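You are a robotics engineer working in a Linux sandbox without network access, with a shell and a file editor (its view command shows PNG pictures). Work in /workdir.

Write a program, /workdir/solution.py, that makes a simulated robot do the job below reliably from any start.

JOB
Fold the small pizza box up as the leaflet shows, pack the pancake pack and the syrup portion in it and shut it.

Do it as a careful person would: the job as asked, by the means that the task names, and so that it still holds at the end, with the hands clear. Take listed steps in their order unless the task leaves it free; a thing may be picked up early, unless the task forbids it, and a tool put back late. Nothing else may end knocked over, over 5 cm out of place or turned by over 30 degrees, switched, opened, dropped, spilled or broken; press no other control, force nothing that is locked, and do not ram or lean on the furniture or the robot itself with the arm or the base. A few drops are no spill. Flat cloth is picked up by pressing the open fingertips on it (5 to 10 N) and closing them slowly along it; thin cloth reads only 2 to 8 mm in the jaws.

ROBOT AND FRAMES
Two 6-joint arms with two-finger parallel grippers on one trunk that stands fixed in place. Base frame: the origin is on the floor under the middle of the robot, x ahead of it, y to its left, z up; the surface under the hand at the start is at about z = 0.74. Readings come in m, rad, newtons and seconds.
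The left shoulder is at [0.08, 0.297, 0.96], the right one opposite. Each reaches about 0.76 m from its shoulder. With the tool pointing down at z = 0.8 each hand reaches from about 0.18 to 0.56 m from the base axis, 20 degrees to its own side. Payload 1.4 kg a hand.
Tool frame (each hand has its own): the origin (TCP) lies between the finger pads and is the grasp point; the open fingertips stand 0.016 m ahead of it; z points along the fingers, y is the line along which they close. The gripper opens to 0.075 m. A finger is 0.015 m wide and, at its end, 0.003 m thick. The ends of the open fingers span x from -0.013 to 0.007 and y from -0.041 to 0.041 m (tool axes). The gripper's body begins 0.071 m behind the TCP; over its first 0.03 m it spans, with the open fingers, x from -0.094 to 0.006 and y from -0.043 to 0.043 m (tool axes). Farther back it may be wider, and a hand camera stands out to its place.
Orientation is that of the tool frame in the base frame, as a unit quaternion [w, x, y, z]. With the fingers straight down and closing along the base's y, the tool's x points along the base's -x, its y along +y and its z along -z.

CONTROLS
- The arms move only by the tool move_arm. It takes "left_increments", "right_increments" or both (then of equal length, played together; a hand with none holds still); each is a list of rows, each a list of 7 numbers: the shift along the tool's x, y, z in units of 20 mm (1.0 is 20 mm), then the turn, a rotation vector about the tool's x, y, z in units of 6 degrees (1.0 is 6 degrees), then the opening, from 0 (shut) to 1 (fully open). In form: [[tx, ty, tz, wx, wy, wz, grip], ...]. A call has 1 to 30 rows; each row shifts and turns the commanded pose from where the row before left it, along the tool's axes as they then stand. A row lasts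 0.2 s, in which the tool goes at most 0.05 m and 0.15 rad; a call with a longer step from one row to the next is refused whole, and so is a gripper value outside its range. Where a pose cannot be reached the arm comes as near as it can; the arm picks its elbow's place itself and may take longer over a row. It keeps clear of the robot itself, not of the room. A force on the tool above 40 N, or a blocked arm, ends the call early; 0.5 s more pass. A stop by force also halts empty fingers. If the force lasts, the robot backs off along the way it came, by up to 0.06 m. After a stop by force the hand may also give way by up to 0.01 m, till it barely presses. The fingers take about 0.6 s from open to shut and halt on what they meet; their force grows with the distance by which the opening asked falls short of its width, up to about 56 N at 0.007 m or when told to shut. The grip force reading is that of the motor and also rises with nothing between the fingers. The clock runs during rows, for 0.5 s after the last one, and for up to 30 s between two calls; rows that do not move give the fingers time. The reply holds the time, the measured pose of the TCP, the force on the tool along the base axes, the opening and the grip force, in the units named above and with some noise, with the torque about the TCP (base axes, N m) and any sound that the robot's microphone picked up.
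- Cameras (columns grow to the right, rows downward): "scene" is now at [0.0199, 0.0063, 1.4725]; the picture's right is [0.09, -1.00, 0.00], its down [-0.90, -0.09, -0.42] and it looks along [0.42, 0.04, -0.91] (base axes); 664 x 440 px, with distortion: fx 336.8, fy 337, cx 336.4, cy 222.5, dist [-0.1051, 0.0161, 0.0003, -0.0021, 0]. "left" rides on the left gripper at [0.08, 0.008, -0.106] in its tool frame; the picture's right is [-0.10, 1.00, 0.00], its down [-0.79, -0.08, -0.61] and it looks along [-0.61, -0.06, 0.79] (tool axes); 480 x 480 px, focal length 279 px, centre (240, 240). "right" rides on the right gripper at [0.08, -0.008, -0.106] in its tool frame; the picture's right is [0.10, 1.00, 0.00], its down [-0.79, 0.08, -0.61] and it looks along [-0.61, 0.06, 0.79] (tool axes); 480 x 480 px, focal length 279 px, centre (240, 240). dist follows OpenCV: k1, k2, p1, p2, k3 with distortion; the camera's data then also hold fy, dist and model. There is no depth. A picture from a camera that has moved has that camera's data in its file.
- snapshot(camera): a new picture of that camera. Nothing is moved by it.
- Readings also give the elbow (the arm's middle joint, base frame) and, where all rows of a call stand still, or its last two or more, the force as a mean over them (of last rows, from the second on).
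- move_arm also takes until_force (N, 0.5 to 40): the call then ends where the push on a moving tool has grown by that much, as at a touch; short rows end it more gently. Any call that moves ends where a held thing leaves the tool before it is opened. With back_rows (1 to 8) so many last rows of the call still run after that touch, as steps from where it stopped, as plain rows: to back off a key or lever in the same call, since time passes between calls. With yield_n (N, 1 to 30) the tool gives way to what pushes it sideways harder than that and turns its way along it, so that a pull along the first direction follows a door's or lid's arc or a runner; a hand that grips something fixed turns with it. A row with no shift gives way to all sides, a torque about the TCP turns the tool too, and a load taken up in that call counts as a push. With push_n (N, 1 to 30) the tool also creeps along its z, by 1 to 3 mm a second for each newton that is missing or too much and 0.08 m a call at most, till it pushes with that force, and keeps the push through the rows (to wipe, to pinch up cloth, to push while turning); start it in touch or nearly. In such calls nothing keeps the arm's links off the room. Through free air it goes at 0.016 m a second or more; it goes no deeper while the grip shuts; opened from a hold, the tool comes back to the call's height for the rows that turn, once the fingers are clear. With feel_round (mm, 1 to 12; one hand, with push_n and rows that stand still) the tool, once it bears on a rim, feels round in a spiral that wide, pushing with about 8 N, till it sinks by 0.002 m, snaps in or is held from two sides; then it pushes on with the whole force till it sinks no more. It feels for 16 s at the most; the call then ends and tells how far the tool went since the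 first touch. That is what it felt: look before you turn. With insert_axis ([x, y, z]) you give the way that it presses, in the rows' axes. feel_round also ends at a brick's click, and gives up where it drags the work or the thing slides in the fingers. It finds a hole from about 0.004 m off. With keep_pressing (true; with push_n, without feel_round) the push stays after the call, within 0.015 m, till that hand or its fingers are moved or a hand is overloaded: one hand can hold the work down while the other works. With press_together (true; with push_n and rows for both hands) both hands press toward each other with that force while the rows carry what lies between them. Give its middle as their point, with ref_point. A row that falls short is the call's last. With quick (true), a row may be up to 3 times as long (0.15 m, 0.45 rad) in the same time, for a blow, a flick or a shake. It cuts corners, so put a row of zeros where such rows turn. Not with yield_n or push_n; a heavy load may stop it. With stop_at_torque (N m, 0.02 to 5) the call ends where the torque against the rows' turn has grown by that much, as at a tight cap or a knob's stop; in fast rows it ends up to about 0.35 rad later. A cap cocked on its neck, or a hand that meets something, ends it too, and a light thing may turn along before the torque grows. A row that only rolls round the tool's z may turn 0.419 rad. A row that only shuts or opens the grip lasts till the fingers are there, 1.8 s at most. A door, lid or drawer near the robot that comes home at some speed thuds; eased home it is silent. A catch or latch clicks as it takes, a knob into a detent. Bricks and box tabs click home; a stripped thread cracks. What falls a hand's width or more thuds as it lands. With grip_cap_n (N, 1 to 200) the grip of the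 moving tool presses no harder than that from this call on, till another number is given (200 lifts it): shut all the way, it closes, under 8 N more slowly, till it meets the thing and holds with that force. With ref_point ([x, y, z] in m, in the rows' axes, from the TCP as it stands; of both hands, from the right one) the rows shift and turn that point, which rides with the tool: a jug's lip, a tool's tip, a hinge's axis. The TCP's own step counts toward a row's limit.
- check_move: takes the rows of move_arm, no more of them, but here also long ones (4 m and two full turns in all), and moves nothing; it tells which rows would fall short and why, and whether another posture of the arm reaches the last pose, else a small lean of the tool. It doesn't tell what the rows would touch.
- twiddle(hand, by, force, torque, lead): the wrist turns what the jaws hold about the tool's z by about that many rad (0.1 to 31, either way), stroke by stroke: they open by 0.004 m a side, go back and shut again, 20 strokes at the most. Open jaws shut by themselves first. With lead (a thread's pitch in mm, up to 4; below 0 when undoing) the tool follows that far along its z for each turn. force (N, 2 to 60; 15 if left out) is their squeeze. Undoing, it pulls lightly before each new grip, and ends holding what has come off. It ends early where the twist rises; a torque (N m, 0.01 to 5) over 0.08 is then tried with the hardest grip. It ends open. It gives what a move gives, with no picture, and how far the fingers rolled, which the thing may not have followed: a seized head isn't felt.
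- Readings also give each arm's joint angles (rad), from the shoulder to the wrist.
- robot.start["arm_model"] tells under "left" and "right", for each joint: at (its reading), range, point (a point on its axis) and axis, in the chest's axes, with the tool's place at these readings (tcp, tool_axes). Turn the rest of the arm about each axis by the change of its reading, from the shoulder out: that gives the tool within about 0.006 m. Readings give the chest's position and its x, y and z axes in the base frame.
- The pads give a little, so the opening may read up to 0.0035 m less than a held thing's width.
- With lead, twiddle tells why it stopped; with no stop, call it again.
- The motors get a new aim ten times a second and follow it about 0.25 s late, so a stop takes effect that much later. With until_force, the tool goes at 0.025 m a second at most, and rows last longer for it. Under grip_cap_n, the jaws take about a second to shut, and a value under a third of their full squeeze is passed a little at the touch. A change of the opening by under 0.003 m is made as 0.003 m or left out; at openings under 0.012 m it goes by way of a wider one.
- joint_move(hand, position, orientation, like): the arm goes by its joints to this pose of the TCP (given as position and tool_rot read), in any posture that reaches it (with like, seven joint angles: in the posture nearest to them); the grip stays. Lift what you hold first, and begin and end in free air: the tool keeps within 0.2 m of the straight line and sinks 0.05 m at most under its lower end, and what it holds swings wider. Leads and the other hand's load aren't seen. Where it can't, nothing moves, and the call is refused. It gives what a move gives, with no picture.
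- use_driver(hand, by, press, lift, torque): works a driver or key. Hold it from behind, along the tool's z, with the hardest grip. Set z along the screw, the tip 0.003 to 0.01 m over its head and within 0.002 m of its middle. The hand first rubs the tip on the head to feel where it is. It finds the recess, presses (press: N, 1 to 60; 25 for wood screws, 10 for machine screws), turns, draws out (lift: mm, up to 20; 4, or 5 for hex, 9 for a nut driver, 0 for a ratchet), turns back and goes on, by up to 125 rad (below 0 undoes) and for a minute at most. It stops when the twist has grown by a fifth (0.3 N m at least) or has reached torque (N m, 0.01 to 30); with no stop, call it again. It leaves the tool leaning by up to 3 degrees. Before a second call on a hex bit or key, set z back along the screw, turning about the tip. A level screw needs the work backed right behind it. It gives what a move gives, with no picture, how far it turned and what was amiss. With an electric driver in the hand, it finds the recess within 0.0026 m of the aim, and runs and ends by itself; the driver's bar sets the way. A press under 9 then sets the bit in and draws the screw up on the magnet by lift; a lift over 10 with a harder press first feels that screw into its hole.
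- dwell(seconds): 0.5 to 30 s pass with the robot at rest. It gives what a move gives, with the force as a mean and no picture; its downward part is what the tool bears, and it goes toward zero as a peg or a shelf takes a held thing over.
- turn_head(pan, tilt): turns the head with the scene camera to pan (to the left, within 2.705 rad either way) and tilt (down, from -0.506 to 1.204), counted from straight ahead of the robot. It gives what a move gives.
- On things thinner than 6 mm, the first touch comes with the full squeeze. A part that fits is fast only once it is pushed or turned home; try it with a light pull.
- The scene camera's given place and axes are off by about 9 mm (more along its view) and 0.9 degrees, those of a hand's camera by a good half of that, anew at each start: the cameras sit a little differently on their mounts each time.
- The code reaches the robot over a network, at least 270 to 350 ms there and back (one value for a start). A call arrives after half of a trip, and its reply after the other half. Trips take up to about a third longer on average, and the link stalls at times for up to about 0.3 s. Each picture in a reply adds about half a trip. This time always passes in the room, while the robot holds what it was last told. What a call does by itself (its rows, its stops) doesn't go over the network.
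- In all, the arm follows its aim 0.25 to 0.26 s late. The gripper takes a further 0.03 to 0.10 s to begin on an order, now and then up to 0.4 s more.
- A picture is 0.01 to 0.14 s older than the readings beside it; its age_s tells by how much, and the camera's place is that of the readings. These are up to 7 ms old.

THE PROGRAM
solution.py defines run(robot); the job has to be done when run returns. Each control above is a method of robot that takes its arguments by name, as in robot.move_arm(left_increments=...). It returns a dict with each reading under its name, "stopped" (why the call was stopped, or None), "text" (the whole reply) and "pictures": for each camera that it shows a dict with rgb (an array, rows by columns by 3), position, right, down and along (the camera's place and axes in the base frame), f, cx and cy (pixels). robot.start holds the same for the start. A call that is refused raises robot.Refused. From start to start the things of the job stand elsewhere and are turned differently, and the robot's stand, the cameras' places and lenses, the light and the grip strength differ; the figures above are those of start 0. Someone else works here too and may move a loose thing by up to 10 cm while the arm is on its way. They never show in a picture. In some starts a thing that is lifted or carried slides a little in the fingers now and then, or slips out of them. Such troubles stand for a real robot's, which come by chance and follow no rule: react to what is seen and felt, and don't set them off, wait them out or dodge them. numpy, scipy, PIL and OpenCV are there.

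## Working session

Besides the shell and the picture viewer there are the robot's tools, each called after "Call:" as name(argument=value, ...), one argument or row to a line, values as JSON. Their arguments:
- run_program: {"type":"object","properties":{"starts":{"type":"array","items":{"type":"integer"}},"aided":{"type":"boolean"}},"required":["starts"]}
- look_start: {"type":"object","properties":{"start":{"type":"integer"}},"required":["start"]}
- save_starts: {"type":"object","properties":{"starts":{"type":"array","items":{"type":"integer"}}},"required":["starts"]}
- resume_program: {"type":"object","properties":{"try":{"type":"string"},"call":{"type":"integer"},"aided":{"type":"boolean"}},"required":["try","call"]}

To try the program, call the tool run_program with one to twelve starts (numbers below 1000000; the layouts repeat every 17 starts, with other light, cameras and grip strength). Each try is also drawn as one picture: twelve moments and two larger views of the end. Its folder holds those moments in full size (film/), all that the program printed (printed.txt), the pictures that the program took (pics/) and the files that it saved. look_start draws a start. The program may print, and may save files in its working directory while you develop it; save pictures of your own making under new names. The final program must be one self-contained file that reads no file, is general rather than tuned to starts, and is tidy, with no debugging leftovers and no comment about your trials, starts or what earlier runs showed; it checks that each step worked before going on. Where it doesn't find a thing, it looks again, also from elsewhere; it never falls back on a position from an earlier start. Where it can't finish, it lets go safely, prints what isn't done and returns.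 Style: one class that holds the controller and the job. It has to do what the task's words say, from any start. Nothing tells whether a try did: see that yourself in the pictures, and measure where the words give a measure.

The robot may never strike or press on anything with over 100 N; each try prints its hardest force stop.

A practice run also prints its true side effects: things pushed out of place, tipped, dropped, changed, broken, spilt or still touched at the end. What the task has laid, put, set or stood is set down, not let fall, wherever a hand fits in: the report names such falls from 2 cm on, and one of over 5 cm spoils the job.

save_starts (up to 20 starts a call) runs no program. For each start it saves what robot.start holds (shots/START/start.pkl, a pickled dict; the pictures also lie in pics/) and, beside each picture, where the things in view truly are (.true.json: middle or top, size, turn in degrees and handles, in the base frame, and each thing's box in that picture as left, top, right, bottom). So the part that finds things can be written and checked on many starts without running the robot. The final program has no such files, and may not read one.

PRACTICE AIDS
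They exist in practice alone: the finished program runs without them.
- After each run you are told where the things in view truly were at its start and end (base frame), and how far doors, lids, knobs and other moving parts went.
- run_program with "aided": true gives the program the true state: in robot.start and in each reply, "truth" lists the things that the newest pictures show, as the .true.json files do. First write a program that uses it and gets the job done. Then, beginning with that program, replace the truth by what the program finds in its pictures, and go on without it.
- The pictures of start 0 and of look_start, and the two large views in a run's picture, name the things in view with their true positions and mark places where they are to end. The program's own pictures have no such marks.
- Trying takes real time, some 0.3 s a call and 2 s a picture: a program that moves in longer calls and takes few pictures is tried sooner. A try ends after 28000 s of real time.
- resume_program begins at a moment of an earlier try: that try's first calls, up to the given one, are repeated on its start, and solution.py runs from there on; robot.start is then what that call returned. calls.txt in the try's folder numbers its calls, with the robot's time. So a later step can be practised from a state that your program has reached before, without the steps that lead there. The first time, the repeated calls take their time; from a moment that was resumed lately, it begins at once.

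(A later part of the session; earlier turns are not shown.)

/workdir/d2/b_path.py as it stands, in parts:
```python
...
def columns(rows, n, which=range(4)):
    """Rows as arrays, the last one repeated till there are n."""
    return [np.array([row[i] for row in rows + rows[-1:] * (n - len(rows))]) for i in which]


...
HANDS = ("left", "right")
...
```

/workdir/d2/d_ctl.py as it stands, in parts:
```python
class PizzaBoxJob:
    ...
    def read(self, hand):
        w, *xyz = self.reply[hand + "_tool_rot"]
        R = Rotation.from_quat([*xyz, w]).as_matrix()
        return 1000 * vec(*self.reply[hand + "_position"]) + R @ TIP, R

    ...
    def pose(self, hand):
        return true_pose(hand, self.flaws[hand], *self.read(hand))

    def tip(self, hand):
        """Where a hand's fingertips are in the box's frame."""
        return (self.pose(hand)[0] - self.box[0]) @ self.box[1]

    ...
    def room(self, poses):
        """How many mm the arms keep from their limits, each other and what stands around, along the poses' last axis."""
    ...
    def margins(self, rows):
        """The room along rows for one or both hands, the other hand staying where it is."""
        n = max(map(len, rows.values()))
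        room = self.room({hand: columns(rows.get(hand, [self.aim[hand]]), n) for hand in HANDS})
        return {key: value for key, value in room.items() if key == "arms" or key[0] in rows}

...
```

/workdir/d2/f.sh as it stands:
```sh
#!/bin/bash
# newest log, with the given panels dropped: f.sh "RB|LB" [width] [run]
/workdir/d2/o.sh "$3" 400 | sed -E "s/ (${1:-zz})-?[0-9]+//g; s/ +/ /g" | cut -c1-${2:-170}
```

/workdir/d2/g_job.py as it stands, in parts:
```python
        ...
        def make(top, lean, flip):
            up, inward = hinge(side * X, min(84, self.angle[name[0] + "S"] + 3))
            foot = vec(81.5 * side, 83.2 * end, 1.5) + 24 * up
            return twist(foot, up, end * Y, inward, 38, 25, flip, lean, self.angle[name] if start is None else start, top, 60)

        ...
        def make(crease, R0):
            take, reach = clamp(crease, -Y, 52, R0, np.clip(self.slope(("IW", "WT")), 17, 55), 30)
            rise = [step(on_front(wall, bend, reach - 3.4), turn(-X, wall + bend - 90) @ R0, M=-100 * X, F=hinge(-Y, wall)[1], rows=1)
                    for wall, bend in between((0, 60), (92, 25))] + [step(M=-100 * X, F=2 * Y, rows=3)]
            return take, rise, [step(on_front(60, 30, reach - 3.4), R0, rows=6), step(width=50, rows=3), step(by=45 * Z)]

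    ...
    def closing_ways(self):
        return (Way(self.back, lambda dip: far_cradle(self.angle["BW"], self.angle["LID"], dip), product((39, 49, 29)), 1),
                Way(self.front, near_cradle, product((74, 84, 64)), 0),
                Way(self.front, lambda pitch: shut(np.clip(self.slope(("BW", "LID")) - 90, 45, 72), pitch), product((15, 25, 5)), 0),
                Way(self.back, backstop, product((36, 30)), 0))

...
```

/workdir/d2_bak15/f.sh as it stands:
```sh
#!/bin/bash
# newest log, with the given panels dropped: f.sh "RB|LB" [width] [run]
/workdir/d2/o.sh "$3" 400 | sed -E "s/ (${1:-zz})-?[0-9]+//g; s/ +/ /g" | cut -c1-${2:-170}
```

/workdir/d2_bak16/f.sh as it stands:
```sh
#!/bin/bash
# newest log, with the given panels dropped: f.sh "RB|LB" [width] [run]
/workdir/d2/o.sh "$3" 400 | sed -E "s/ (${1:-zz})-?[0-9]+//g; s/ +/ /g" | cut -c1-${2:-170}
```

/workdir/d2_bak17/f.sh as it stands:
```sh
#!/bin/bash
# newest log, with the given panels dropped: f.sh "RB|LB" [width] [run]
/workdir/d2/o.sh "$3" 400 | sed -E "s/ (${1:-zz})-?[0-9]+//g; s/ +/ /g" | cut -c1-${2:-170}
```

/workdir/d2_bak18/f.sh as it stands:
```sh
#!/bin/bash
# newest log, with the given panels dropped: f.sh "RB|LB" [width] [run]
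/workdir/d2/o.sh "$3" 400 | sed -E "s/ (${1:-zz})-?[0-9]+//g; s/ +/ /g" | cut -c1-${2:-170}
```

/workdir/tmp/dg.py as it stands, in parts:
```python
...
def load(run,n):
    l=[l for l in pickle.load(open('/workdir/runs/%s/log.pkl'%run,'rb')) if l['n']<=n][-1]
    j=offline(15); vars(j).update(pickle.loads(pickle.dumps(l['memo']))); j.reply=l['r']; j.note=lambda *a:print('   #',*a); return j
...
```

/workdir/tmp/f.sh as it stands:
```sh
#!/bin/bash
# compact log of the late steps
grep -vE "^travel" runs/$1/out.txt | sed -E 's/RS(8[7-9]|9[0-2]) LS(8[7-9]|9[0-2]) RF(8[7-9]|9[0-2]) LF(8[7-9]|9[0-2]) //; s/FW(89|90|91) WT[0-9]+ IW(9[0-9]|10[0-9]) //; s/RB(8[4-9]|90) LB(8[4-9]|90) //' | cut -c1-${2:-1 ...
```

```bash
cd /workdir; tmp/f.sh 126_start14 200 | sed -n '/== shutting/,$p' | head -48; echo; tmp/f.sh 126_start15 230 | sed -n '/== shutting/,$p' | head -50
```

```text
  # == shutting the lid 390
   see[394] box[378 78] y172 RB83 LB88 BW26 RW70 LW69 FL58 sh0.99 ERR LB-5
take[395] l[0 -82 32] e[0 1 2] F[0 -1 0] w9/31 | box[378 79] y172 RB83 LB88 BW26 RW70 LW69 FL58  
  # choose 4
   see[399] box[378 79] y172 RB83 LB88 BW26 RW70 LW69 FL58 sh0.98 ERR LB-5
rise[402] r[-61 34 171] e[0 -1 1] F[-4 -2 0] w75/0 | box[378 79] y172 RB83 LB90 BW89 LID18 RW70 LW69 FL58  
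   see[406] box[378 79] y172 RB83 LB90 BW89 LID18 RW70 LW69 FL58 sh0.97 
  # route 7 25
near[411] l[68 41 171] e[0 2 -1] F[0 -1 0] w75/0 | box[378 79] y172 BW89 LID18 RW70 LW69 FL58  
wings[412] r[-28 34 171] e[6 1 1] F[1 -2 1] w75/0 l[46 44 176] e[-8 4 3] F[-3 -1 0] w51/2 | box[381 81] y171 BW88 LID18 RW118 LW117 FL58  
wings[413] r[-23 -23 129] e[10 -2 7] F[3 0 -2] w75/0 l[43 -19 136] e[-11 -2 8] F[-2 0 -1] w51/2 | box[379 83] y170 BW90 LID44 RW119 LW120 FL58  
wings[414] r[-19 -38 91] e[14 -1 1] F[0 -2 -1] w75/0 l[50 -40 97] e[-4 -5 1] F[-3 0 -1] w51/1 | box[375 82] y170 BW90 LID63 RW112 LW121 FL58  
wings[415] r[-53 -16 139] e[0 1 0] F[-4 -3 1] w75/0 l[83 -16 137] e[0 1 -2] F[0 1 1] w75/0 | box[380 87] y166 BW86 LID45 RW82 LW82 FL58  
   see[418] box[380 87] y166 BW86 LID45 RW82 LW82 FL58 sh0.99 
   see[422] box[379 87] y166 BW85 LID45 RW70 LW70 FL58 sh0.94 ERR RW+11 LW+12
stop[423] r[-1 96 29] e[-1 1 1] F[-2 -2 -1] w75/0 | box[379 88] y166 BW85 LID45 RW70 LW70 FL58  
   see[427] box[382 97] y165 BW72 LID42 RW70 LW70 FL97 sh0.85 ERR RW+11 FL-38
  # MISHAP a wing is outside
  tight {'l joints': 0}
   see[432] box[383 98] y165 BW66 LID38 RW70 LW69 FL58 sh0.99 ERR LW+24
  # route 5 15
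  tight {'l joints': 0}
   see[435] box[383 98] y166 BW66 LID30 RW70 LW69 FL58 sh0.99 
  # inbox pan [-35 14 0] sT0.26 sB0.67 err8
  # inbox syr [40 9 0] sT0.27 sB0.57 err3
take[441] l[-2 -82 31] e[-2 1 1] F[0 0 -1] w9/24 | box[383 98] y166 BW46 LID30 RW70 LW69 FL58  
  # choose 4
rise[447] r[-62 34 170] e[-1 -1 0] F[-3 -2 0] w75/0 | box[383 98] y166 BW71 LID42 RW70 LW69 FL58  
   see[451] box[383 98] y166 BW71 LID42 RW70 LW69 FL58 sh0.99 
near[456] l[66 40 171] e[-2 1 0] F[2 -1 -1] w75/0 | box[383 98] y166 BW71 LID42 RW70 LW69 FL58  
wings[457] r[-30 34 172] e[3 0 2] F[6 0 0] w75/0 l[47 44 174] e[-7 3 2] F[-6 0 1] w51/2 | box[387 100] y165 BW70 LID43 RW118 LW119 FL58  
wings[458] r[-22 -23 129] e[11 -1 7] F[1 -3 -1] w75/0 l[41 -20 138] e[-13 -3 10] F[0 -1 1] w51/1 r[0 3 2] | box[385 101] y164 RB93 LB88 BW79 LID59 RW120 LW122 FL57  
wings[459] r[-15 -39 104] e[19 -2 14] F[2 0 -3] w75/0 r[-1 -3 3] l[38 -38 111] e[-16 -4 15] F[-1 1 0] w51/1 r[0 4 2] | box[376 103] y162 RB99 LB88 BW84 LID65 RW134 LW121 FL57  
  # MISHAP the lid has caught
   see[464] box[375 100] y161 BW88 LID58 RW90 LW90 FL57 sh0.88 ERR RW-22 LW-15
   see[467] box[374 101] y161 BW87 LID58 RW90 LW87 FL57 sh0.99 ERR RW-28 LW-11
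   see[470] box[374 101] y161 BW87 LID58 RW90 LW87 FL57 sh0.98 ERR RW-29 LW-11
reopen[471] l[-1 -45 207] e[-1 1 1] F[-1 -1 0] | box[374 101] y161 BW43 LID34 RW74 LW70 FL57  
   see[473] box[374 101] y161 BW43 LID34 RW74 LW70 FL57 sh0.95 
  # inbox pan [-34 15 0] sT0.27 sB0.69 err5
  # inbox syr [41 7 0] sT0.27 sB0.55 err3
take[480] l[-2 -82 31] e[-2 1 1] F[1 1 0] w9/24 | box[374 101] y161 BW43 LID34 RW74 LW70 FL57  
  # choose 4
rise[486] r[-61 34 170] e[0 -1 0] F[-3 -2 0] w75/0 | box[374 101] y161 BW67 LID47 RW72 LW69 FL56  
   see[490] box[374 101] y161 BW67 LID47 RW72 LW69 FL56 sh1.00 
near[495] l[67 39 172] e[-1 0 0] F[1 0 0] w75/0 | box[374 101] y161 BW67 LID47 RW72 LW69 FL56  
wings[496] r[-28 36 171] e[6 3 1] F[5 1 0] w75/0 l[43 40 178] e[-11 0 5] F[-5 1 0] w51/1 | box[376 103] y160 t1 z0.743 BW60 LID53 RW74 LW119 FL60  
wings[497] r[-21 -22 148] e[12 0 26] F[2 -7 -6] w75/0 r[-3 -3 3] l[22 -20 163] e[-32 -3 36] F[-5 2 -6] w51/0 r[0 9 1] | box[389 134] y160 BW67 LID57 RW65 LW126 FL54  

  # == shutting the lid 461
take[467] l[-2 -84 28] e[-2 -1 -2] F[2 1 0] w9/27 | box[412 41] y157 BW29 RW63 LW64 FL57  
  # choose 4
rise[474] r[-61 34 174] e[0 -1 4] F[-3 -1 0] w75/0 | box[412 41] y157 BW88 LID21 RW63 LW65 FL56  
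   see[478] box[412 41] y157 BW88 LID21 RW63 LW64 FL56 sh0.99 
near[483] l[66 39 169] e[-2 0 -3] F[2 -1 -1] w75/0 | box[412 41] y157 BW88 LID21 RW63 LW64 FL56  
wings[484] r[-35 35 175] e[-2 1 5] F[6 -1 -2] w75/0 l[47 38 170] e[-7 -2 -2] F[-3 -1 -1] w51/2 | box[415 42] y158 BW88 LID22 RW115 LW112 FL56  
wings[485] r[-27 -23 129] e[7 -2 6] F[0 -2 -1] w75/0 l[44 -20 129] e[-10 -3 2] F[-1 -1 -1] w51/2 | box[415 44] y156 BW90 LID46 RW116 LW117 FL56  
wings[486] r[-23 -40 93] e[10 -3 4] F[2 0 -1] w75/0 l[49 -40 95] e[-5 -6 -1] F[-2 0 -1] w51/2 | box[411 46] y155 BW90 LID63 RW112 LW117 FL56  
wings[487] r[-53 -15 137] e[1 2 -2] F[-3 -1 0] w75/0 l[80 -18 135] e[-3 0 -3] F[1 1 0] w75/0 | box[411 45] y153 BW87 LID49 RW86 LW86 FL56  
   see[490] box[411 45] y153 BW87 LID49 RW86 LW86 FL56 sh0.96 
stop[495] r[1 95 31] e[1 0 3] F[-1 -1 0] w75/0 | box[412 47] y152 BW87 LID49 RW86 LW86 FL56  
lip[500] l[-5 -36 171] e[-5 0 13] F[2 0 0] w75/0 | box[412 47] y152 BW87 LID48 RW85 LW86 FL56 [('left hand out of reach, a', 'row 4 (row 4: the arm would meet the other arm; short by 0.003 m and 0')] 
  # MISHAP a hand was stopped
   see[505] box[412 47] y152 BW87 LID48 RW85 LW85 FL56 sh1.00 
   see[510] box[412 47] y152 BW87 LID48 RW85 LW85 FL56 sh0.99 ERR FL+5
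stop[514] r[-1 97 29] e[-1 2 1] F[-1 -2 -1] w75/0 | box[412 47] y152 BW87 LID48 RW85 LW85 FL56  
lip[519] l[0 -36 174] e[0 -1 14] F[1 0 1] w75/0 | box[412 47] y152 BW87 LID48 RW85 LW85 FL56 [('left hand out of reach, a', 'row 4 (row 4: the arm would meet the other arm; short by 0.004 m and 0')] 
  # MISHAP a hand was stopped
   see[524] box[412 47] y152 BW87 LID48 RW85 LW85 FL56 sh0.99 
   see[529] box[412 47] y152 BW87 LID48 RW85 LW85 FL56 sh0.98 ERR FL+5
   see[532] box[412 47] y152 BW87 LID48 RW85 LW85 FL56 sh1.00 ERR FL+5
stop[533] r[-1 95 30] e[-1 0 2] F[-1 -2 -1] w75/0 | box[413 49] y152 BW87 LID47 RW85 LW85 FL56  
lip[538] l[0 -33 176] e[0 1 16] F[2 0 -1] w75/0 | box[413 49] y152 BW87 LID47 RW85 LW85 FL56 [('left hand out of reach, a', 'row 4 (row 4: the arm would meet the other arm; short by 0.006 m and 0')] 
  # MISHAP a hand was stopped
   see[543] box[413 49] y152 BW87 LID47 RW85 LW85 FL56 sh0.99 
   see[548] box[413 49] y152 BW87 LID47 RW85 LW85 FL56 sh0.98 ERR FL+6
   see[551] box[413 49] y152 BW87 LID47 RW85 LW85 FL56 sh1.00 ERR FL+5
stop[552] r[0 96 29] e[0 1 1] F[0 -2 -1] w75/0 | box[413 50] y152 BW87 LID47 RW85 LW85 FL56  
lip[557] l[-1 -33 179] e[-1 1 19] F[2 -1 0] w75/0 | box[414 50] y152 BW87 LID46 RW85 LW85 FL56 [('left hand out of reach, a', 'row 4 (row 4: the arm would meet the other arm; short by 0.008 m and 0')] 
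  # MISHAP a hand was stopped
   see[562] box[414 50] y152 BW87 LID46 RW85 LW85 FL56 sh0.98 
   see[567] box[414 50] y152 BW87 LID46 RW85 LW85 FL56 sh0.99 ERR FL+6
reopen[571] l[1 -45 206] e[1 0 0] F[-2 -1 0] | box[414 51] y152 BW40 LID27 RW64 LW65 FL56  
   see[573] box[414 51] y152 BW40 LID27 RW64 LW65 FL56 sh0.95 
  # inbox pan [-30 8 0] sT0.26 sB0.70 err5
  # inbox syr [43 7 0] sT0.26 sB0.54 sT0.20 sB0.54 lT0.19 lB0.76 err1
take[583] l[0 -82 30] e[0 1 0] F[1 1 -1] w9/27 | box[414 51] y152 BW40 LID27 RW64 LW65 FL56  
  # choose 4
rise[589] r[-61 33 172] e[0 -2 2] F[-3 -1 0] w75/0 | box[414 51] y152 BW40 LID42 RW64 LW65 FL56  
   see[593] box[414 51] y152 BW72 LID42 RW64 LW65 FL56 sh0.98 
near[598] l[67 40 171] e[-1 1 -1] F[2 0 -1] w75/0 | box[414 51] y152 BW72 LID42 RW64 LW65 FL56  
wings[599] r[-37 33 173] e[-4 0 3] F[6 -1 -1] w75/0 l[54 39 170] e[0 -2 -2] F[-6 0 1] w51/2 | box[414 51] y153 BW73 LID44 RW106 LW106 FL56  
wings[600] r[-34 -27 128] e[-1 -6 5] F[5 1 -1] w75/0 l[53 -22 126] e[-1 -4 -2] F[-4 -1 1] w51/2 | box[413 50] y151 BW84 LID61 RW108 LW107 FL56  
wings[601] r[-31 -39 88] e[2 -2 -1] F[4 1 0] w75/0 l[56 -39 92] e[2 -5 -4] F[-2 -1 0] w51/1 | box[407 49] y149 BW89 LID71 RW102 LW108 FL56  
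wings[602] r[-55 -17 136] e[-1 0 -3] F[0 0 0] w75/0 l[83 -18 137] e[1 -1 -2] F[0 0 1] w75/0 | box[401 50] y149 BW85 LID60 RW87 LW87 FL56  
   see[605] box[401 50] y149 BW85 LID60 RW87 LW87 FL56 sh0.95 ERR  MOVED13
stop[610] r[0 96 29] e[0 1 1] F[0 -1 -1] w75/0 | box[403 54] y149 BW85 LID60 RW87 LW87 FL56  
lip[615] l[0 -51 141] e[0 0 3] F[0 0 0] w75/0 | box[403 54] y149 BW85 LID59 RW87 LW87 FL56  
shut[616] r[-1 86 33] e[-1 -7 5] F[1 -4 1] w75/0 l[1 -38 61] e[1 7 3] F[-1 3 -2] w60/2 | box[406 61] y150 BW89 LID80 RW88 LW87 FL121  
```

```bash
cd /workdir; tmp/f.sh 126_start7 170 | sed -n '/== locking/,/^rise/p' | grep -v "^  tight\|choose" | sed -E 's/RS7[0-9] LS7[0-9] RF6[0-9] LF6[0-9] RB6[0-9] LB6[0-9]//' | head -70
```

```text
  # == locking the front wall 214
  # place 7 -> 20 cost 1 [-1  1  2]
drag[220] r[88 39 36] e[-1 -1 4] F[0 -2 0] w2/52 | box[430 119] y137   
slide[221] r[89 33 35] e[0 -7 4] F[0 1 -3] w2/52 | box[417 149] y154 t1 z0.743   
   see[225] box[416 149] y154  sh0.99 
plant[230] l[1 -157 -3] e[1 0 -3] F[2 5 -18] w68/12 | box[417 151] y154   
roll12[231] l[12 -145 4] e[12 15 -8] F[0 2 -18] w43/0 r[3 -2 0] | box[418 147] y155 RS72 LS81 RF68 LF73 RB63 LB66  
roll[232] l[1 -159 44] e[1 0 -1] F[2 2 1] w75/0 | box[419 146] y156   
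   see[234] box[419 146] y156  sh1.00 
plant[236] l[4 -156 -4] e[4 2 -5] F[1 4 -21] w69/11 | box[419 147] y156   
roll12[237] l[13 -144 3] e[13 16 -9] F[1 3 -22] w42/0 r[3 -3 0] | box[421 144] y157   
roll[238] l[1 -159 45] e[1 0 -1] F[2 1 0] w74/0 | box[421 144] y157   
   see[240] box[421 144] y157  sh1.00 
plant[242] l[4 -156 -4] e[4 2 -5] F[1 4 -21] w69/12 | box[421 146] y157   
roll12[243] l[12 -145 4] e[12 14 -9] F[0 4 -21] w41/0 r[3 -3 0] | box[422 143] y158 RS72 LS80 RF68 LF70 RB62 LB66  
roll[244] l[1 -160 44] e[1 -1 -1] F[1 0 0] w75/0 | box[422 142] y158   
   see[246] box[422 142] y158  sh1.00 
plant[248] l[4 -156 -4] e[4 1 -5] F[2 3 -21] w69/12 | box[423 144] y158   
roll12[249] l[13 -146 4] e[13 14 -8] F[0 3 -21] w45/0 r[3 -3 0] | box[424 141] y159 RS72 LS81 RF68 LF72 RB62 LB66  
roll[250] l[1 -159 45] e[1 1 -1] F[0 0 0] w75/0 | box[424 140] y159   
   see[252] box[424 140] y159  sh1.00 
plant[254] l[4 -156 -4] e[4 1 -5] F[2 4 -21] w69/14 | box[424 141] y159   
roll12[255] l[11 -137 1] e[11 23 -12] F[1 0 -20] w18/0 r[3 -3 -1] | box[426 140] y161   
roll[256] l[2 -159 44] e[2 1 -2] F[1 0 2] w75/0 | box[426 140] y161   
   see[258] box[426 140] y161  sh1.00 
  # MISHAP an edge won't rise
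   see[261] box[426 140] y161  sh1.00 
   see[264] box[426 140] y161  sh1.00 
plant[268] l[3 -157 -4] e[3 1 -4] F[1 3 -21] w69/11 | box[427 141] y161   
roll12[269] l[9 -148 4] e[9 12 -9] F[-1 1 -21] w42/0 r[3 -2 0] | box[427 140] y161   
roll[270] l[3 -158 44] e[3 1 -2] F[-3 -1 0] w75/0 | box[427 139] y161   
   see[272] box[427 139] y161  sh1.00 
plant[274] l[4 -157 -4] e[4 0 -4] F[1 3 -22] w69/10 | box[428 141] y161   
roll12[275] l[8 -147 4] e[8 12 -8] F[2 -1 -19] w43/0 | box[428 140] y162   
roll[276] l[3 -159 44] e[3 1 -2] F[-2 0 0] w75/0 | box[428 140] y162   
   see[278] box[428 140] y162  sh1.00 
plant[280] l[3 -157 -4] e[3 1 -5] F[2 4 -22] w68/14 | box[429 141] y162   
roll12[281] l[13 -146 4] e[13 14 -9] F[-1 3 -23] w45/0 r[3 -2 0] | box[430 139] y163 RS72 LS81 RF68 LF73 RB62 LB66  
roll[282] l[4 -160 44] e[4 -1 -1] F[0 0 0] w75/0 | box[430 139] y163   
   see[284] box[430 139] y163  sh1.00 
plant[286] l[5 -157 -4] e[5 1 -5] F[2 5 -22] w69/11 | box[430 141] y163   
roll12[287] l[7 -156 7] e[7 3 -6] F[1 4 -20] w57/10 | box[432 138] y164  WT12 IW13  
roll[288] l[2 -159 44] e[2 1 -1] F[1 1 1] w75/0 | box[430 136] y164  IW13  
   see[290] box[430 136] y164  IW13 sh1.00 
plant[292] l[5 -158 -2] e[5 -1 -2] F[1 5 -18] w66/11 | box[430 138] y164  IW13  
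roll12[293] l[5 -160 8] e[5 -2 -4] F[1 6 -15] w50/10 | box[430 137] y164  WT6 IW31  
roll[294] l[2 -160 45] e[2 -1 -1] F[1 2 2] w74/0 | box[428 133] y164  IW13  
   see[296] box[428 133] y164  IW13 sh1.00 
  # MISHAP an edge won't rise
   see[299] box[428 133] y164  IW13 sh1.00 
   see[302] box[428 133] y164  IW13 sh1.00 
plant[306] l[5 -157 -4] e[5 0 -5] F[3 6 -22] w67/11 | box[428 135] y164  IW13  
roll12[307] l[4 -156 7] e[4 3 -5] F[1 5 -21] w57/8 | box[428 135] y164  WT8 IW34  
roll[308] l[4 -158 45] e[4 1 -1] F[0 0 1] w75/0 | box[425 129] y164 RS72 LS73 RF67 LF57 RB62 LB65 IW22  
   see[310] box[425 129] y164 RS72 LS73 RF67 LF57 RB62 LB65 IW22 sh1.00 
  # place 11 -> 20 cost 3 [ 3 -3  3]
drag[316] r[89 7 35] e[0 -3 3] F[-1 0 0] w2/56 | box[427 128] y164 RS75 LS73 RF67 LF57 RB62 LB65 IW22  
slide[317] r[84 6 35] e[-5 -4 3] F[0 1 -3] w2/56 | box[492 56] y-172 RS75 LS73 RF67 LF57 RB62 LB65 IW22  
   see[320] box[493 56] y-172 RS73 LS73 RF67 LF57 RB62 LB65 IW22 sh0.99 
hold[324] r[2 74 -1] e[2 2 -4] F[1 1 -17] | box[493 56] y-172 RS72 LS73 RF67 LF57 RB62 LB64 IW22  
take[329] l[1 -158 23] e[1 -1 -5] F[1 0 -2] w3/8 | box[493 56] y-172 RS72 LS73 RF67 LF57 RB62 LB64 WT9 IW48  
rise[330] l[0 -73 84] e[0 -2 0] F[-1 5 1] w3/5 | box[493 56] y-172 t1 z0.743 RS66 LS64 RF88 LF87 RB62 LB63 FW85 WT4 IW28  
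```

```bash
cd /workdir; for s in 1 7 16; do echo "-- $s"; tmp/f.sh 126_start$s 260 | grep -B4 "MISHAP a hand\|MISHAP the card\|MISHAP the syr" | cut -c1-260; done; echo -- 15;  tmp/f.sh 126_start15 220 | grep -B4 "MISHAP the card"; cat tmp/dg.py
```

```text
-- 1
  # == folding the first side up 45
plant[49] l[-101 -65 2] e[-3 -3 1] F[5 0 -21] w64/12 | box[299 -8] y-164   
roll12[50] l[-99 -68 12] e[1 -6 -1] F[4 0 -20] w59/9 | box[299 -8] y-164 LS25  
roll[51] l[-108 -68 18] e[-8 -6 -28] F[0 1 1] w46/0 r[-1 33 0] | box[299 -8] y-164 LS10  stopped in row 6 (left hand): the force on the tool passed its limit a
  # MISHAP a hand was stopped
--
roll12[279] r[-3 313 13] e[-3 -1 2] F[-3 -7 -24] w54/10 | box[372 31] y171 RB67 LB68 FL28  
roll[280] r[-2 319 44] e[-2 2 -1] F[0 0 0] w71/0 | box[373 39] y171 RB67 LB68 FL21  
   see[282] box[373 39] y171 RB67 LB68 FL21 sh0.99 
take[284] r[1 328 9] e[1 13 -15] F[2 -1 2] | box[374 77] y172 RB67 LB67 FL16  stopped in row 20 (right hand): the held thing left the tool; the comm
  # MISHAP a hand was stopped
--
roll12[296] r[-1 319 12] e[-1 5 1] F[1 -5 -20] w40/8 | box[374 72] y172 RB67 LB67 FL42  
roll[297] r[2 321 44] e[2 4 -2] F[-1 0 1] w71/0 | box[375 79] y172 RB67 LB67 FL21  
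   see[299] box[375 79] y172 RB67 LB67 FL21 sh0.99 
take[301] r[4 329 8] e[4 14 -15] F[0 -1 1] | box[370 100] y173 RB67 LB67 FL16  stopped in row 20 (right hand): the held thing left the tool; the comm
  # MISHAP a hand was stopped
--
roll12[313] r[-1 314 12] e[-1 1 2] F[-2 -7 -22] w47/9 | box[371 98] y173 RB67 LB67 FL45  
roll[314] r[0 319 48] e[0 2 2] F[-1 0 1] w72/0 | box[372 102] y173 RB67 LB67 FL26  
   see[316] box[372 102] y173 RB67 LB67 FL26 sh0.94 
take[318] r[7 318 12] e[7 6 -9] F[0 0 0] | box[382 138] y172 RB67 LB67 FL20  
  # MISHAP the card is not in the jaws
-- 7
   see[52] box[415 90] y-170 RS5 sh1.00 
plant[54] l[104 -3 -1] e[7 -3 -2] F[-5 -3 -23] w62/11 | box[412 91] y-170 RS6  
roll12[55] l[99 -2 9] e[0 -2 -4] F[-6 -3 -21] w60/11 | box[412 91] y-170 RS30  
roll[56] l[105 0 24] e[5 0 -22] F[0 0 0] w47/0 r[-1 -41 1] | box[415 91] y-170 RS18  stopped in row 10 (left hand): the force on the tool passed its limit 
  # MISHAP a hand was stopped
-- 16
roll12[48] r[97 64 10] e[-3 2 -3] F[-5 1 -19] w60/10 | box[509 13] y151 RS24  
roll[49] r[100 63 44] e[0 1 -2] F[0 1 1] w75/0 | box[513 11] y151 RS19  
   see[51] box[513 11] y151 RS19 sh0.97 
take[53] r[101 76 18] e[7 14 -18] F[1 0 0] r[3 -2 0] | box[549 -14] y147 RS15  
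  # MISHAP the card is not in the jaws
--
nip[265] l[57 -79 23] e[-14 7 11] F[0 2 -5] w13/33 r[1 3 1] | box[398 -106] y173 RB68 LB59  
ease[266] l[57 -79 22] e[-14 7 10] F[1 -1 -2] w16/0 r[1 3 1] | box[398 -106] y173 RB68 LB59  
seat[270] r[-40 -76 51] e[0 4 -4] F[-2 -1 -4] | box[389 -104] y173 t1 z0.743 RB68 LB59 FW90 WT70 IW110  
seat[271] r[-38 -67 28] e[2 13 -27] F[0 0 0] r[4 1 1] | box[391 -102] y174 t1 z0.743 RB68 LB59 FW90 WT70 IW110  stopped in row 4 (right hand): the force on the tool passed its limit 
  # MISHAP a hand was stopped
--
   see[436] box[446 -3] y155 BW25 RW66 LW64 FL62 sh0.97 ERR LB-5 LW-6
  # found syr [-244 248 0] sT0.88 sB0.23 err1
   see[439] box[446 -3] y155 BW25 RW66 LW64 FL62 sh0.98 ERR LB-5 LW-6
take[440] r[-244 246 6] e[0 -1 0] F[0 0 0] | box[446 -3] y155 BW25 RW66 LW64 FL62  
  # MISHAP the syrup portion is not in the jaws
-- 15
roll12[321] r[1 313 13] e[1 -1 1] F[-2 -5 -21] w55/10 | box[450 2] y162 RB67 LB60 FW89 WT90 IW89 FL28  
roll[322] r[2 318 45] e[2 1 0] F[0 0 1] w71/0 | box[453 9] y162 RB67 LB60 FW89 WT90 IW89 FL19  
   see[324] box[453 9] y162 RB67 LB60 FW89 WT90 IW89 FL19 sh0.99 
take[326] r[9 323 16] e[9 7 -9] F[-1 0 0] | box[465 48] y162 RB67 LB60 FW89 WT90 IW89 FL16  
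  # MISHAP the card is not in the jaws
import sys,time
exec(open('/workdir/d2/zoff.py').read())
def load(run,n):
    l=[l for l in pickle.load(open('/workdir/runs/%s/log.pkl'%run,'rb')) if l['n']<=n][-1]
    j=offline(15); vars(j).update(pickle.loads(pickle.dumps(l['memo']))); j.reply=l['r']; j.note=lambda *a:print('   #',*a); return j
def where(j):
    mi=mirroring(j.box[1]); A=mi[:,None]*j.box[1]
    return '(%d,%d,%d)'%(*(j.box[0]*mi)[:2],round(np.degrees(np.arctan2(A[1,0],A[0,0]))%360))
def why(j,work,hold):
    o=''; rows_=j.room_for(work)[1]
    for w in work+[hold]*bool(hold):
        m,opt,rows=j.choose(w,rows_ if w is hold else None); r=j.room({w.hand:columns(rows,0)}); o+=' | %s %d %s %s'%(w.hand[0],m,opt,{k[1][:5]:int(v) for k,v in r.items() if v<15})
    return o+' card %d'%j.card_room(j.box[0][None],j.box[1][None])[0]
def tryplace(j,*jobs,enough=12):
    b=j.box; f=j.better_place(jobs,enough)
    if f: j.box=f[1][-1],turn(Z,f[2][-1])@j.box[1]
    for job in jobs: print('  ',where(j),why(j,*job))
    j.box=b
```

```bash
cd /workdir; for s in 0 1 3 5 7 12 13 14 15 16; do echo "$s: $(grep -E "^(seat|nip|ease|take)" runs/126_start$s/out.txt | grep -E "WT[5-9]" | head -14 | sed -E "s/^([a-z]+)\[([0-9]+)\].*WT([0-9]+) IW([0-9]+)(.*)/\1\2:\3\/\4\5/; s/ (BW|LID|FL|RW|LW)-?[0-9]+//g; s/\[\('heard', '(.*)'\)\]/\1/" | cut -c1-60 | tr '\n' ' ' | tr -s ' ')"; done; grep -n "BERTHS" d2/*.py | head -3; cat > tmp/e.py <<'EOF'
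exec(open('/workdir/tmp/dg.py').read())
j=load('126_start3',401); p,R=j.aim['right'][:2]; print(R.T@j.box[1] , j.packed)
j=load('126_start15',500)
for h in HANDS: print(h,j.tip(h))
print(j.room({h:columns([(*j.pose(h),np.zeros(6),75)],0) for h in HANDS})['arms'])
way=j.closing_ways()[2]
for o in way.options:
    rows=j.rows(way.hand,sum(way.make(*o),[])); print(o,[int(j.margins({'left':[r]})['arms']) for r in rows[:14]])
EOF
OMP_NUM_THREADS=1 python3 tmp/e.py; sed -n '/^HULL\|^RADII\|^GUARDED\|^SOLID\|^FINGERS/,+6p' d2/a_geom.py | head -50
```

```text
0: take246:80/86 seat259:70/110 seat260:71/110 nip261:90/90 click, click take285:89/90 take304:89/92 take330:89/92 take345:89/92 take356:89/92 take373:87/92 take388:87/92 take403:87/93 
1: take246:71/109 seat259:71/109 seat260:81/99 click, click take284:80/99 stopped in row 20 (right hand): the held thin take301:80/99 stopped in row 20 (right hand): the held thin take318:80/99 take336:80/99 take355:81/100 take384:80/100 take399:80/101 take414:80/101 take431:79/100 take445:79/100 take460:79/101 
3: take247:79/86 seat263:73/107 seat264:74/106 nip265:91/90 click, click take295:89/90 take313:89/91 take340:90/91 take351:90/91 take361:90/91 take378:88/91 take394:88/91 take411:88/92 take447:87/93 take485:86/94 
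5: take221:9/39 take240:74/94 seat254:71/109 seat255:77/103 nip256:91/90 click, click take272:90/90 take290:90/91 take317:90/90 take332:90/90 take347:90/91 take364:88/91 take378:88/91 take391:89/92 
7: take329:9/48 take358:69/111 seat374:67/113 seat375:68/112 nip376:70/109 ease377:70/108 nip378:70/110 ease379:86/93 click, click take413:86/93 take431:86/94 take457:86/94 take472:86/94 take482:86/94 take499:85/94 
12: take236:69/111 seat252:68/112 seat256:68/112 seat257:69/111 nip258:70/108 ease259:70/108 nip260:70/110 ease261:70/108 nip262:74/107 ease263:89/90 click, click take293:89/90 take311:89/92 take337:89/92 take352:89/92 
13: take219:50/125 seat232:58/120 seat233:60/120 nip234:75/93 ease235:75/94 nip236:74/95 ease237:74/95 nip238:69/105 ease239:70/105 seat243:67/113 seat244:67/113 nip245:69/109 ease246:70/108 nip247:69/109 
14: take224:9/41 take243:76/92 seat257:70/110 seat258:72/108 nip259:91/90 click, click take283:89/90 take301:89/91 take327:89/91 take342:89/92 take353:89/92 take367:87/92 take382:87/92 take395:87/93 take441:86/95 
15: take284:68/112 seat297:68/112 seat298:69/111 nip299:74/106 ease300:89/90 click, click take326:90/89 take341:90/89 take360:90/91 take386:90/91 take401:90/91 take411:90/91 take428:88/91 take452:88/91 take467:89/92 
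16: take241:68/112 seat259:66/114 seat260:66/114 nip261:77/92 ease262:77/92 nip263:76/94 ease264:76/94 nip265:74/98 ease266:74/98 seat270:70/110 seat271:70/110 stopped in row 4 (right hand): the force on take299:62/118 seat309:62/118 seat310:63/117 
d2/c_vision.py:291:BERTHS = {"pancake pack": (vec(-28, 11, 0), (90, -90)), "syrup portion": (vec(38, 6, 0), (180, 0))}
d2/g_job.py:285:        return max([BERTHS[name][0]] + [vec(x, y, 0) for x in (40, -40) for y in (-32, 42)], key=room)
d2/g_job.py:295:        return Way(hand, make, product((0, 10, -10, 20, -20), range(0, 360, 180 if size[0] > size[1] else 45), BERTHS[name][1]))
[[-1.  0.  0.]
 [-0.  1.  0.]
 [-0. -0. -1.]] {'pancake pack': (array([-26.,  11.,   0.]), array([[ 0., -1.,  0.],
       [ 1.,  0.,  0.],
       [ 0.,  0.,  1.]]))}
left [ -5. -36. 171.]
right [ 0. 97. 31.]
32.44444709585167
(15,) [31, 29, 28, 28, 29, 28, 27, 26, 26, 25, 25, 26, 26, 27]
(25,) [24, 21, 19, 18, 18, 17, 16, 16, 15, 14, 14, 15, 15, 16]
(5,) [37, 35, 34, 33, 33, 32, 31, 30, 30, 29, 29, 30, 30, 31]
HULL = np.array([
    (3, -51, 0, -143, 33), (3, -25, 0, -88, 51), (3, -81, 55, -86, 9), (3, -81, -55, -86, 9), (3, 76, 0, -140, 20),
    (3, -11, 27, -37, 19), (3, -11, -27, -37, 19),
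    (0, 0, 0, 60, 48), (0, 0, 0, 160, 48), (0, 4, 0, 278, 61), (1, 32, 0, 54, 45), (1, 101, 0, 53, 48), (1, 182, 0, 67, 57),
    (1, 242, 0, 60, 50), (2, 34, 0, 10, 40), (2, 62, 0, 56, 46), (2, 55, 0, 8, 46),
    (3, -46, 0, -150, 35), (3, -48, 0, -112, 32), (3, -90, 30, -104, 18), (3, -90, -30, -104, 18),
    (3, -45, 32, -102, 15), (3, -45, -32, -102, 15), (3, -5, 32, -100, 13), (3, -5, -32, -100, 13),
GUARDED, SOLID = slice(0, 17), slice(7, None)
FINGERS = np.array([(0, 1, -6, 7), (-6, 4, -28, 11), (-14, 8, -52, 16), (-42, 16, -84, 12)], float)  # from the jaw's face
RADII = np.r_[HULL[:, 4], FINGERS[:, 3], FINGERS[:, 3]]


def forward(hand, q):
    """Places and axes of the four links, and the joints' points and axes, for joint angles q (rad)."""
```

```bash
cd /workdir; tmp/f.sh 126_start3 200 | sed -n '/== packing the pan/,/== packing the syr/p'; ls runs/126_start3/pics | grep png | sed -n '1,400p' | awk -F_ '$1>405 && $1<445' | tr '\n' ' '; grep -n "" runs/126_start3/calls.txt | sed -n '396,406p' | cut -c1-150;  tmp/f.sh 126_start13 200 | sed -n '/^rise/,/== raising/p' | sed -E 's/RS[0-9]+ LS[0-9]+ //; s/RB[0-9]+ LB[0-9]+ //' | head -48
```

```text
  # == packing the pancake pack 366
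  # place -281 -> -3 cost 2 [-4 -2  0]
slide[368] l[0 -70 29] e[0 4 -1] F[2 2 -5] w9/22 | box[415 160] y169 RB83 LB88 BW24 RW70 LW69 FL53  
   see[370] box[415 160] y169 RB83 LB88 BW24 RW70 LW69 FL53 sh0.98 ERR LB-6
  # found pan [-6 -297 0] sT0.71 sB0.13 lT0.61 lB0.17 err4
   see[377] box[415 160] y169 RB83 LB88 BW24 RW70 LW69 FL53 sh0.97 ERR LB-6
take[378] l[-6 -300 8] e[0 1 2] F[0 -1 0] w52/5 | box[415 160] y169 RB83 LB88 BW24 RW70 LW69 FL53  
carry[379] l[-3 -299 85] e[2 2 -6] F[-1 0 1] w52/5 | box[415 160] y169 RB83 LB88 BW24 RW70 LW69 FL53  
   see[382] box[415 160] y169 RB83 LB88 BW24 RW70 LW69 FL53 sh1.00 ERR LB-6 pan314
carry[383] l[-25 12 11] e[3 1 2] F[-1 1 -3] w52/5 | box[415 160] y169 RB83 LB88 BW24 RW70 LW69 FL53  
leave[384] l[-26 12 100] e[2 1 -4] F[0 0 1] w62/0 | box[415 160] y169 RB83 LB88 BW24 RW70 LW69 FL53  
   see[386] box[415 160] y169 RB83 LB88 BW24 RW70 LW69 FL53 sh0.96 ERR LB-6
  # inbox pan [-26 11 0] sT0.32 sB0.54 lT0.19 lB0.83 err2
  # == packing the syrup portion 386
406_scene.png 407_left.png 410_scene.png 411_left.png 413_scene.png 414_left.png 416_scene.png 417_left.png 418_right.png 423_scene.png 424_left.png 425_right.png 428_scene.png 429_left.png 430_right.png 434_scene.png 435_left.png 439_scene.png 440_left.png 441_right.png 396:396 1080.1 s move_arm
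397:397 1085.0 s move_arm
398:398 1085.4 s snapshot
399:399 1086.0 s snapshot
400:400 1086.6 s snapshot
401:401 1090.3 s move_arm
402:402 1093.1 s move_arm
403:403 1093.5 s snapshot
404:404 1094.1 s snapshot
405:405 1094.7 s snapshot
406:406 1102.6 s move_arm
rise[201] l[1 -71 90] e[1 -3 1] F[1 1 1] w2/58 | box[416 23] y157 RF88 LF88 FW87 WT4 IW27  
   see[206] box[416 23] y157 RF68 LF67 FW42 IW24 sh0.95 
hold[211] r[-77 50 36] e[4 0 4] F[1 1 -11] w2/58 | box[413 24] y158 RF68 LF85 FW37 IW24  
push[216] l[80 -66 66] e[5 3 -1] F[0 1 -1] w75/1 | box[413 24] y158 RF93 LF90 FW90 WT5 IW30  
over[217] l[53 -63 37] e[-20 -8 8] F[2 -2 -5] w71/2 r[-1 3 2] | box[429 16] y157 RF90 LF90 FW90 WT10 IW123  
over[218] l[29 -79 39] e[-10 5 9] F[-1 0 -3] w40/1 | box[428 21] y156 RF89 LF90 FW89 WT7 IW119  
take[219] l[30 -85 36] e[-9 -3 24] F[-4 2 -16] w9/58 | box[428 21] y156 FW91 WT50 IW125  
   see[223] box[431 21] y158 FW91 WT55 IW123 sh0.99 ERR  MOVED17
  # place -108 -> 20 cost 2 [-2 -3 -2]
slide[225] l[33 -85 35] e[-23 -7 23] F[-2 2 -8] w8/20 r[-1 5 0] | box[407 -59] y144 FW90 WT58 IW121  
   see[227] box[407 -59] y144 FW90 WT58 IW121 sh0.99 ERR  MOVED16
seat[232] r[-41 -83 55] e[-1 0 0] F[2 1 -10] | box[407 -59] y144 FW90 WT58 IW120  
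  tight {'r strain': -1}
seat[233] r[-40 -80 50] e[0 3 -5] F[0 0 -26] | box[407 -59] y144 FW90 WT60 IW120  
nip[234] l[51 -79 30] e[-17 -4 18] F[1 1 -4] w14/14 r[-1 4 0] | box[407 -59] y144  
ease[235] l[51 -79 30] e[-17 -4 18] F[-2 0 -5] w14/14 r[-1 4 0] | box[407 -59] y144  
nip[236] l[51 -79 30] e[-17 -4 18] F[0 2 -5] w13/22 r[0 4 1] | box[407 -59] y144  
ease[237] l[56 -79 24] e[-11 -4 12] F[2 1 -1] w15/11 | box[407 -59] y144  
nip[238] l[56 -80 23] e[-11 -5 11] F[0 2 -3] w12/32 | box[407 -59] y144  
ease[239] l[57 -79 23] e[-11 -4 11] F[0 1 -2] w15/0 | box[407 -59] y144  
seat[243] r[-38 -80 54] e[2 0 -1] F[0 1 -10] | box[405 -62] y144 FW90 WT67 IW113  
  tight {'r strain': 0}
seat[244] r[-39 -78 51] e[1 2 -4] F[-1 -1 -26] | box[405 -62] y144 FW90 WT67 IW113  
nip[245] l[56 -78 22] e[-11 -3 10] F[1 2 -1] w10/13 | box[405 -62] y144  
ease[246] l[57 -78 22] e[-11 -3 10] F[0 1 -1] w15/0 | box[405 -62] y144  
nip[247] l[56 -78 22] e[-11 -3 10] F[1 0 -1] w9/21 r[0 3 0] | box[405 -62] y144  
ease[248] l[56 -78 22] e[-11 -3 10] F[0 0 0] w16/0 | box[405 -62] y144  
nip[249] l[56 -79 22] e[-11 -4 10] F[1 0 0] w9/41 | box[404 -62] y144  
ease[250] l[56 -79 22] e[-11 -4 10] F[1 1 -1] w15/0 | box[404 -62] y144 [('heard', 'click, click')] 
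   see[255] box[398 -57] y146 sh0.98 
  # == keeping the back ears in 255
  # == raising the back wall 255
rise[404] r[-59 33 170] e[2 -2 0] F[1 1 0] w75/0 | box[361 132] y171 BW88 LID21 RW61 LW64 FL63  
   see[408] box[361 132] y171 BW88 LID21 RW61 LW64 FL63 sh1.00 
near[413] l[68 38 174] e[0 -1 3] F[0 -1 0] w75/0 | box[361 132] y171 BW88 LID21 RW61 LW64 FL63  
wings[414] r[-30 35 171] e[4 1 1] F[2 -1 0] w75/0 l[51 38 175] e[-3 -2 3] F[-5 0 0] w51/2 | box[363 134] y172 BW88 LID21 RW111 LW118 FL63  
wings[415] r[-25 -24 125] e[8 -2 3] F[2 -1 -2] w75/0 l[50 -23 130] e[-4 -5 3] F[-3 0 0] w51/1 | box[363 135] y170 BW90 LID48 RW110 LW119 FL63  
wings[416] r[-21 -38 90] e[13 -1 0] F[5 0 -2] w75/0 l[57 -43 94] e[3 -9 -3] F[-2 0 0] w51/1 | box[358 134] y168 BW90 LID65 RW102 LW121 FL63  
wings[417] r[-50 -15 130] e[4 2 -10] F[-2 -4 1] w75/0 l[82 -19 140] e[-1 -2 2] F[2 1 1] w75/0 | box[359 135] y165 BW86 LID50 RW85 LW85 FL63  
   see[420] box[359 135] y165 BW86 LID50 RW85 LW85 FL63 sh0.95 
stop[425] r[1 97 28] e[1 2 0] F[-1 -2 0] w75/0 | box[360 137] y165 BW86 LID50 RW85 LW85 FL63  
lip[430] l[-1 -36 162] e[-1 0 4] F[1 -1 0] w75/0 | box[360 137] y165 BW86 LID50 RW84 LW85 FL63  
shut[431] r[-1 84 35] e[-1 -9 7] F[1 -4 0] w75/0 l[1 -40 65] e[1 6 7] F[-2 4 -5] w60/2 | box[363 148] y165 BW89 LID78 RW87 LW85 FL123  
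shut[432] r[2 94 29] e[2 1 1] F[-1 -1 0] w75/0 l[1 -52 64] e[1 4 4] F[-2 -1 -4] w75/2 | box[363 149] y165 BW90 LID84 RW88 LW85 FL95  
shut[433] r[3 134 85] e[3 1 -3] F[0 0 0] w75/0 l[1 -55 110] e[1 1 0] F[0 0 0] w75/0 | box[363 149] y165 BW90 LID84 RW88 LW85 FL95  
   see[436] box[363 149] y165 BW90 LID84 RW88 LW85 FL95 sh0.99 ERR RW-5 FL-10
   see[440] box[363 149] y165 BW90 LID84 RW88 LW88 FL95 sh0.99 ERR RW-5 FL-10
press[441] l[2 -80 55] e[2 -2 -1] F[1 0 -8] | box[363 149] y165 BW90 LID90 RW88 LW88 FL90  
```

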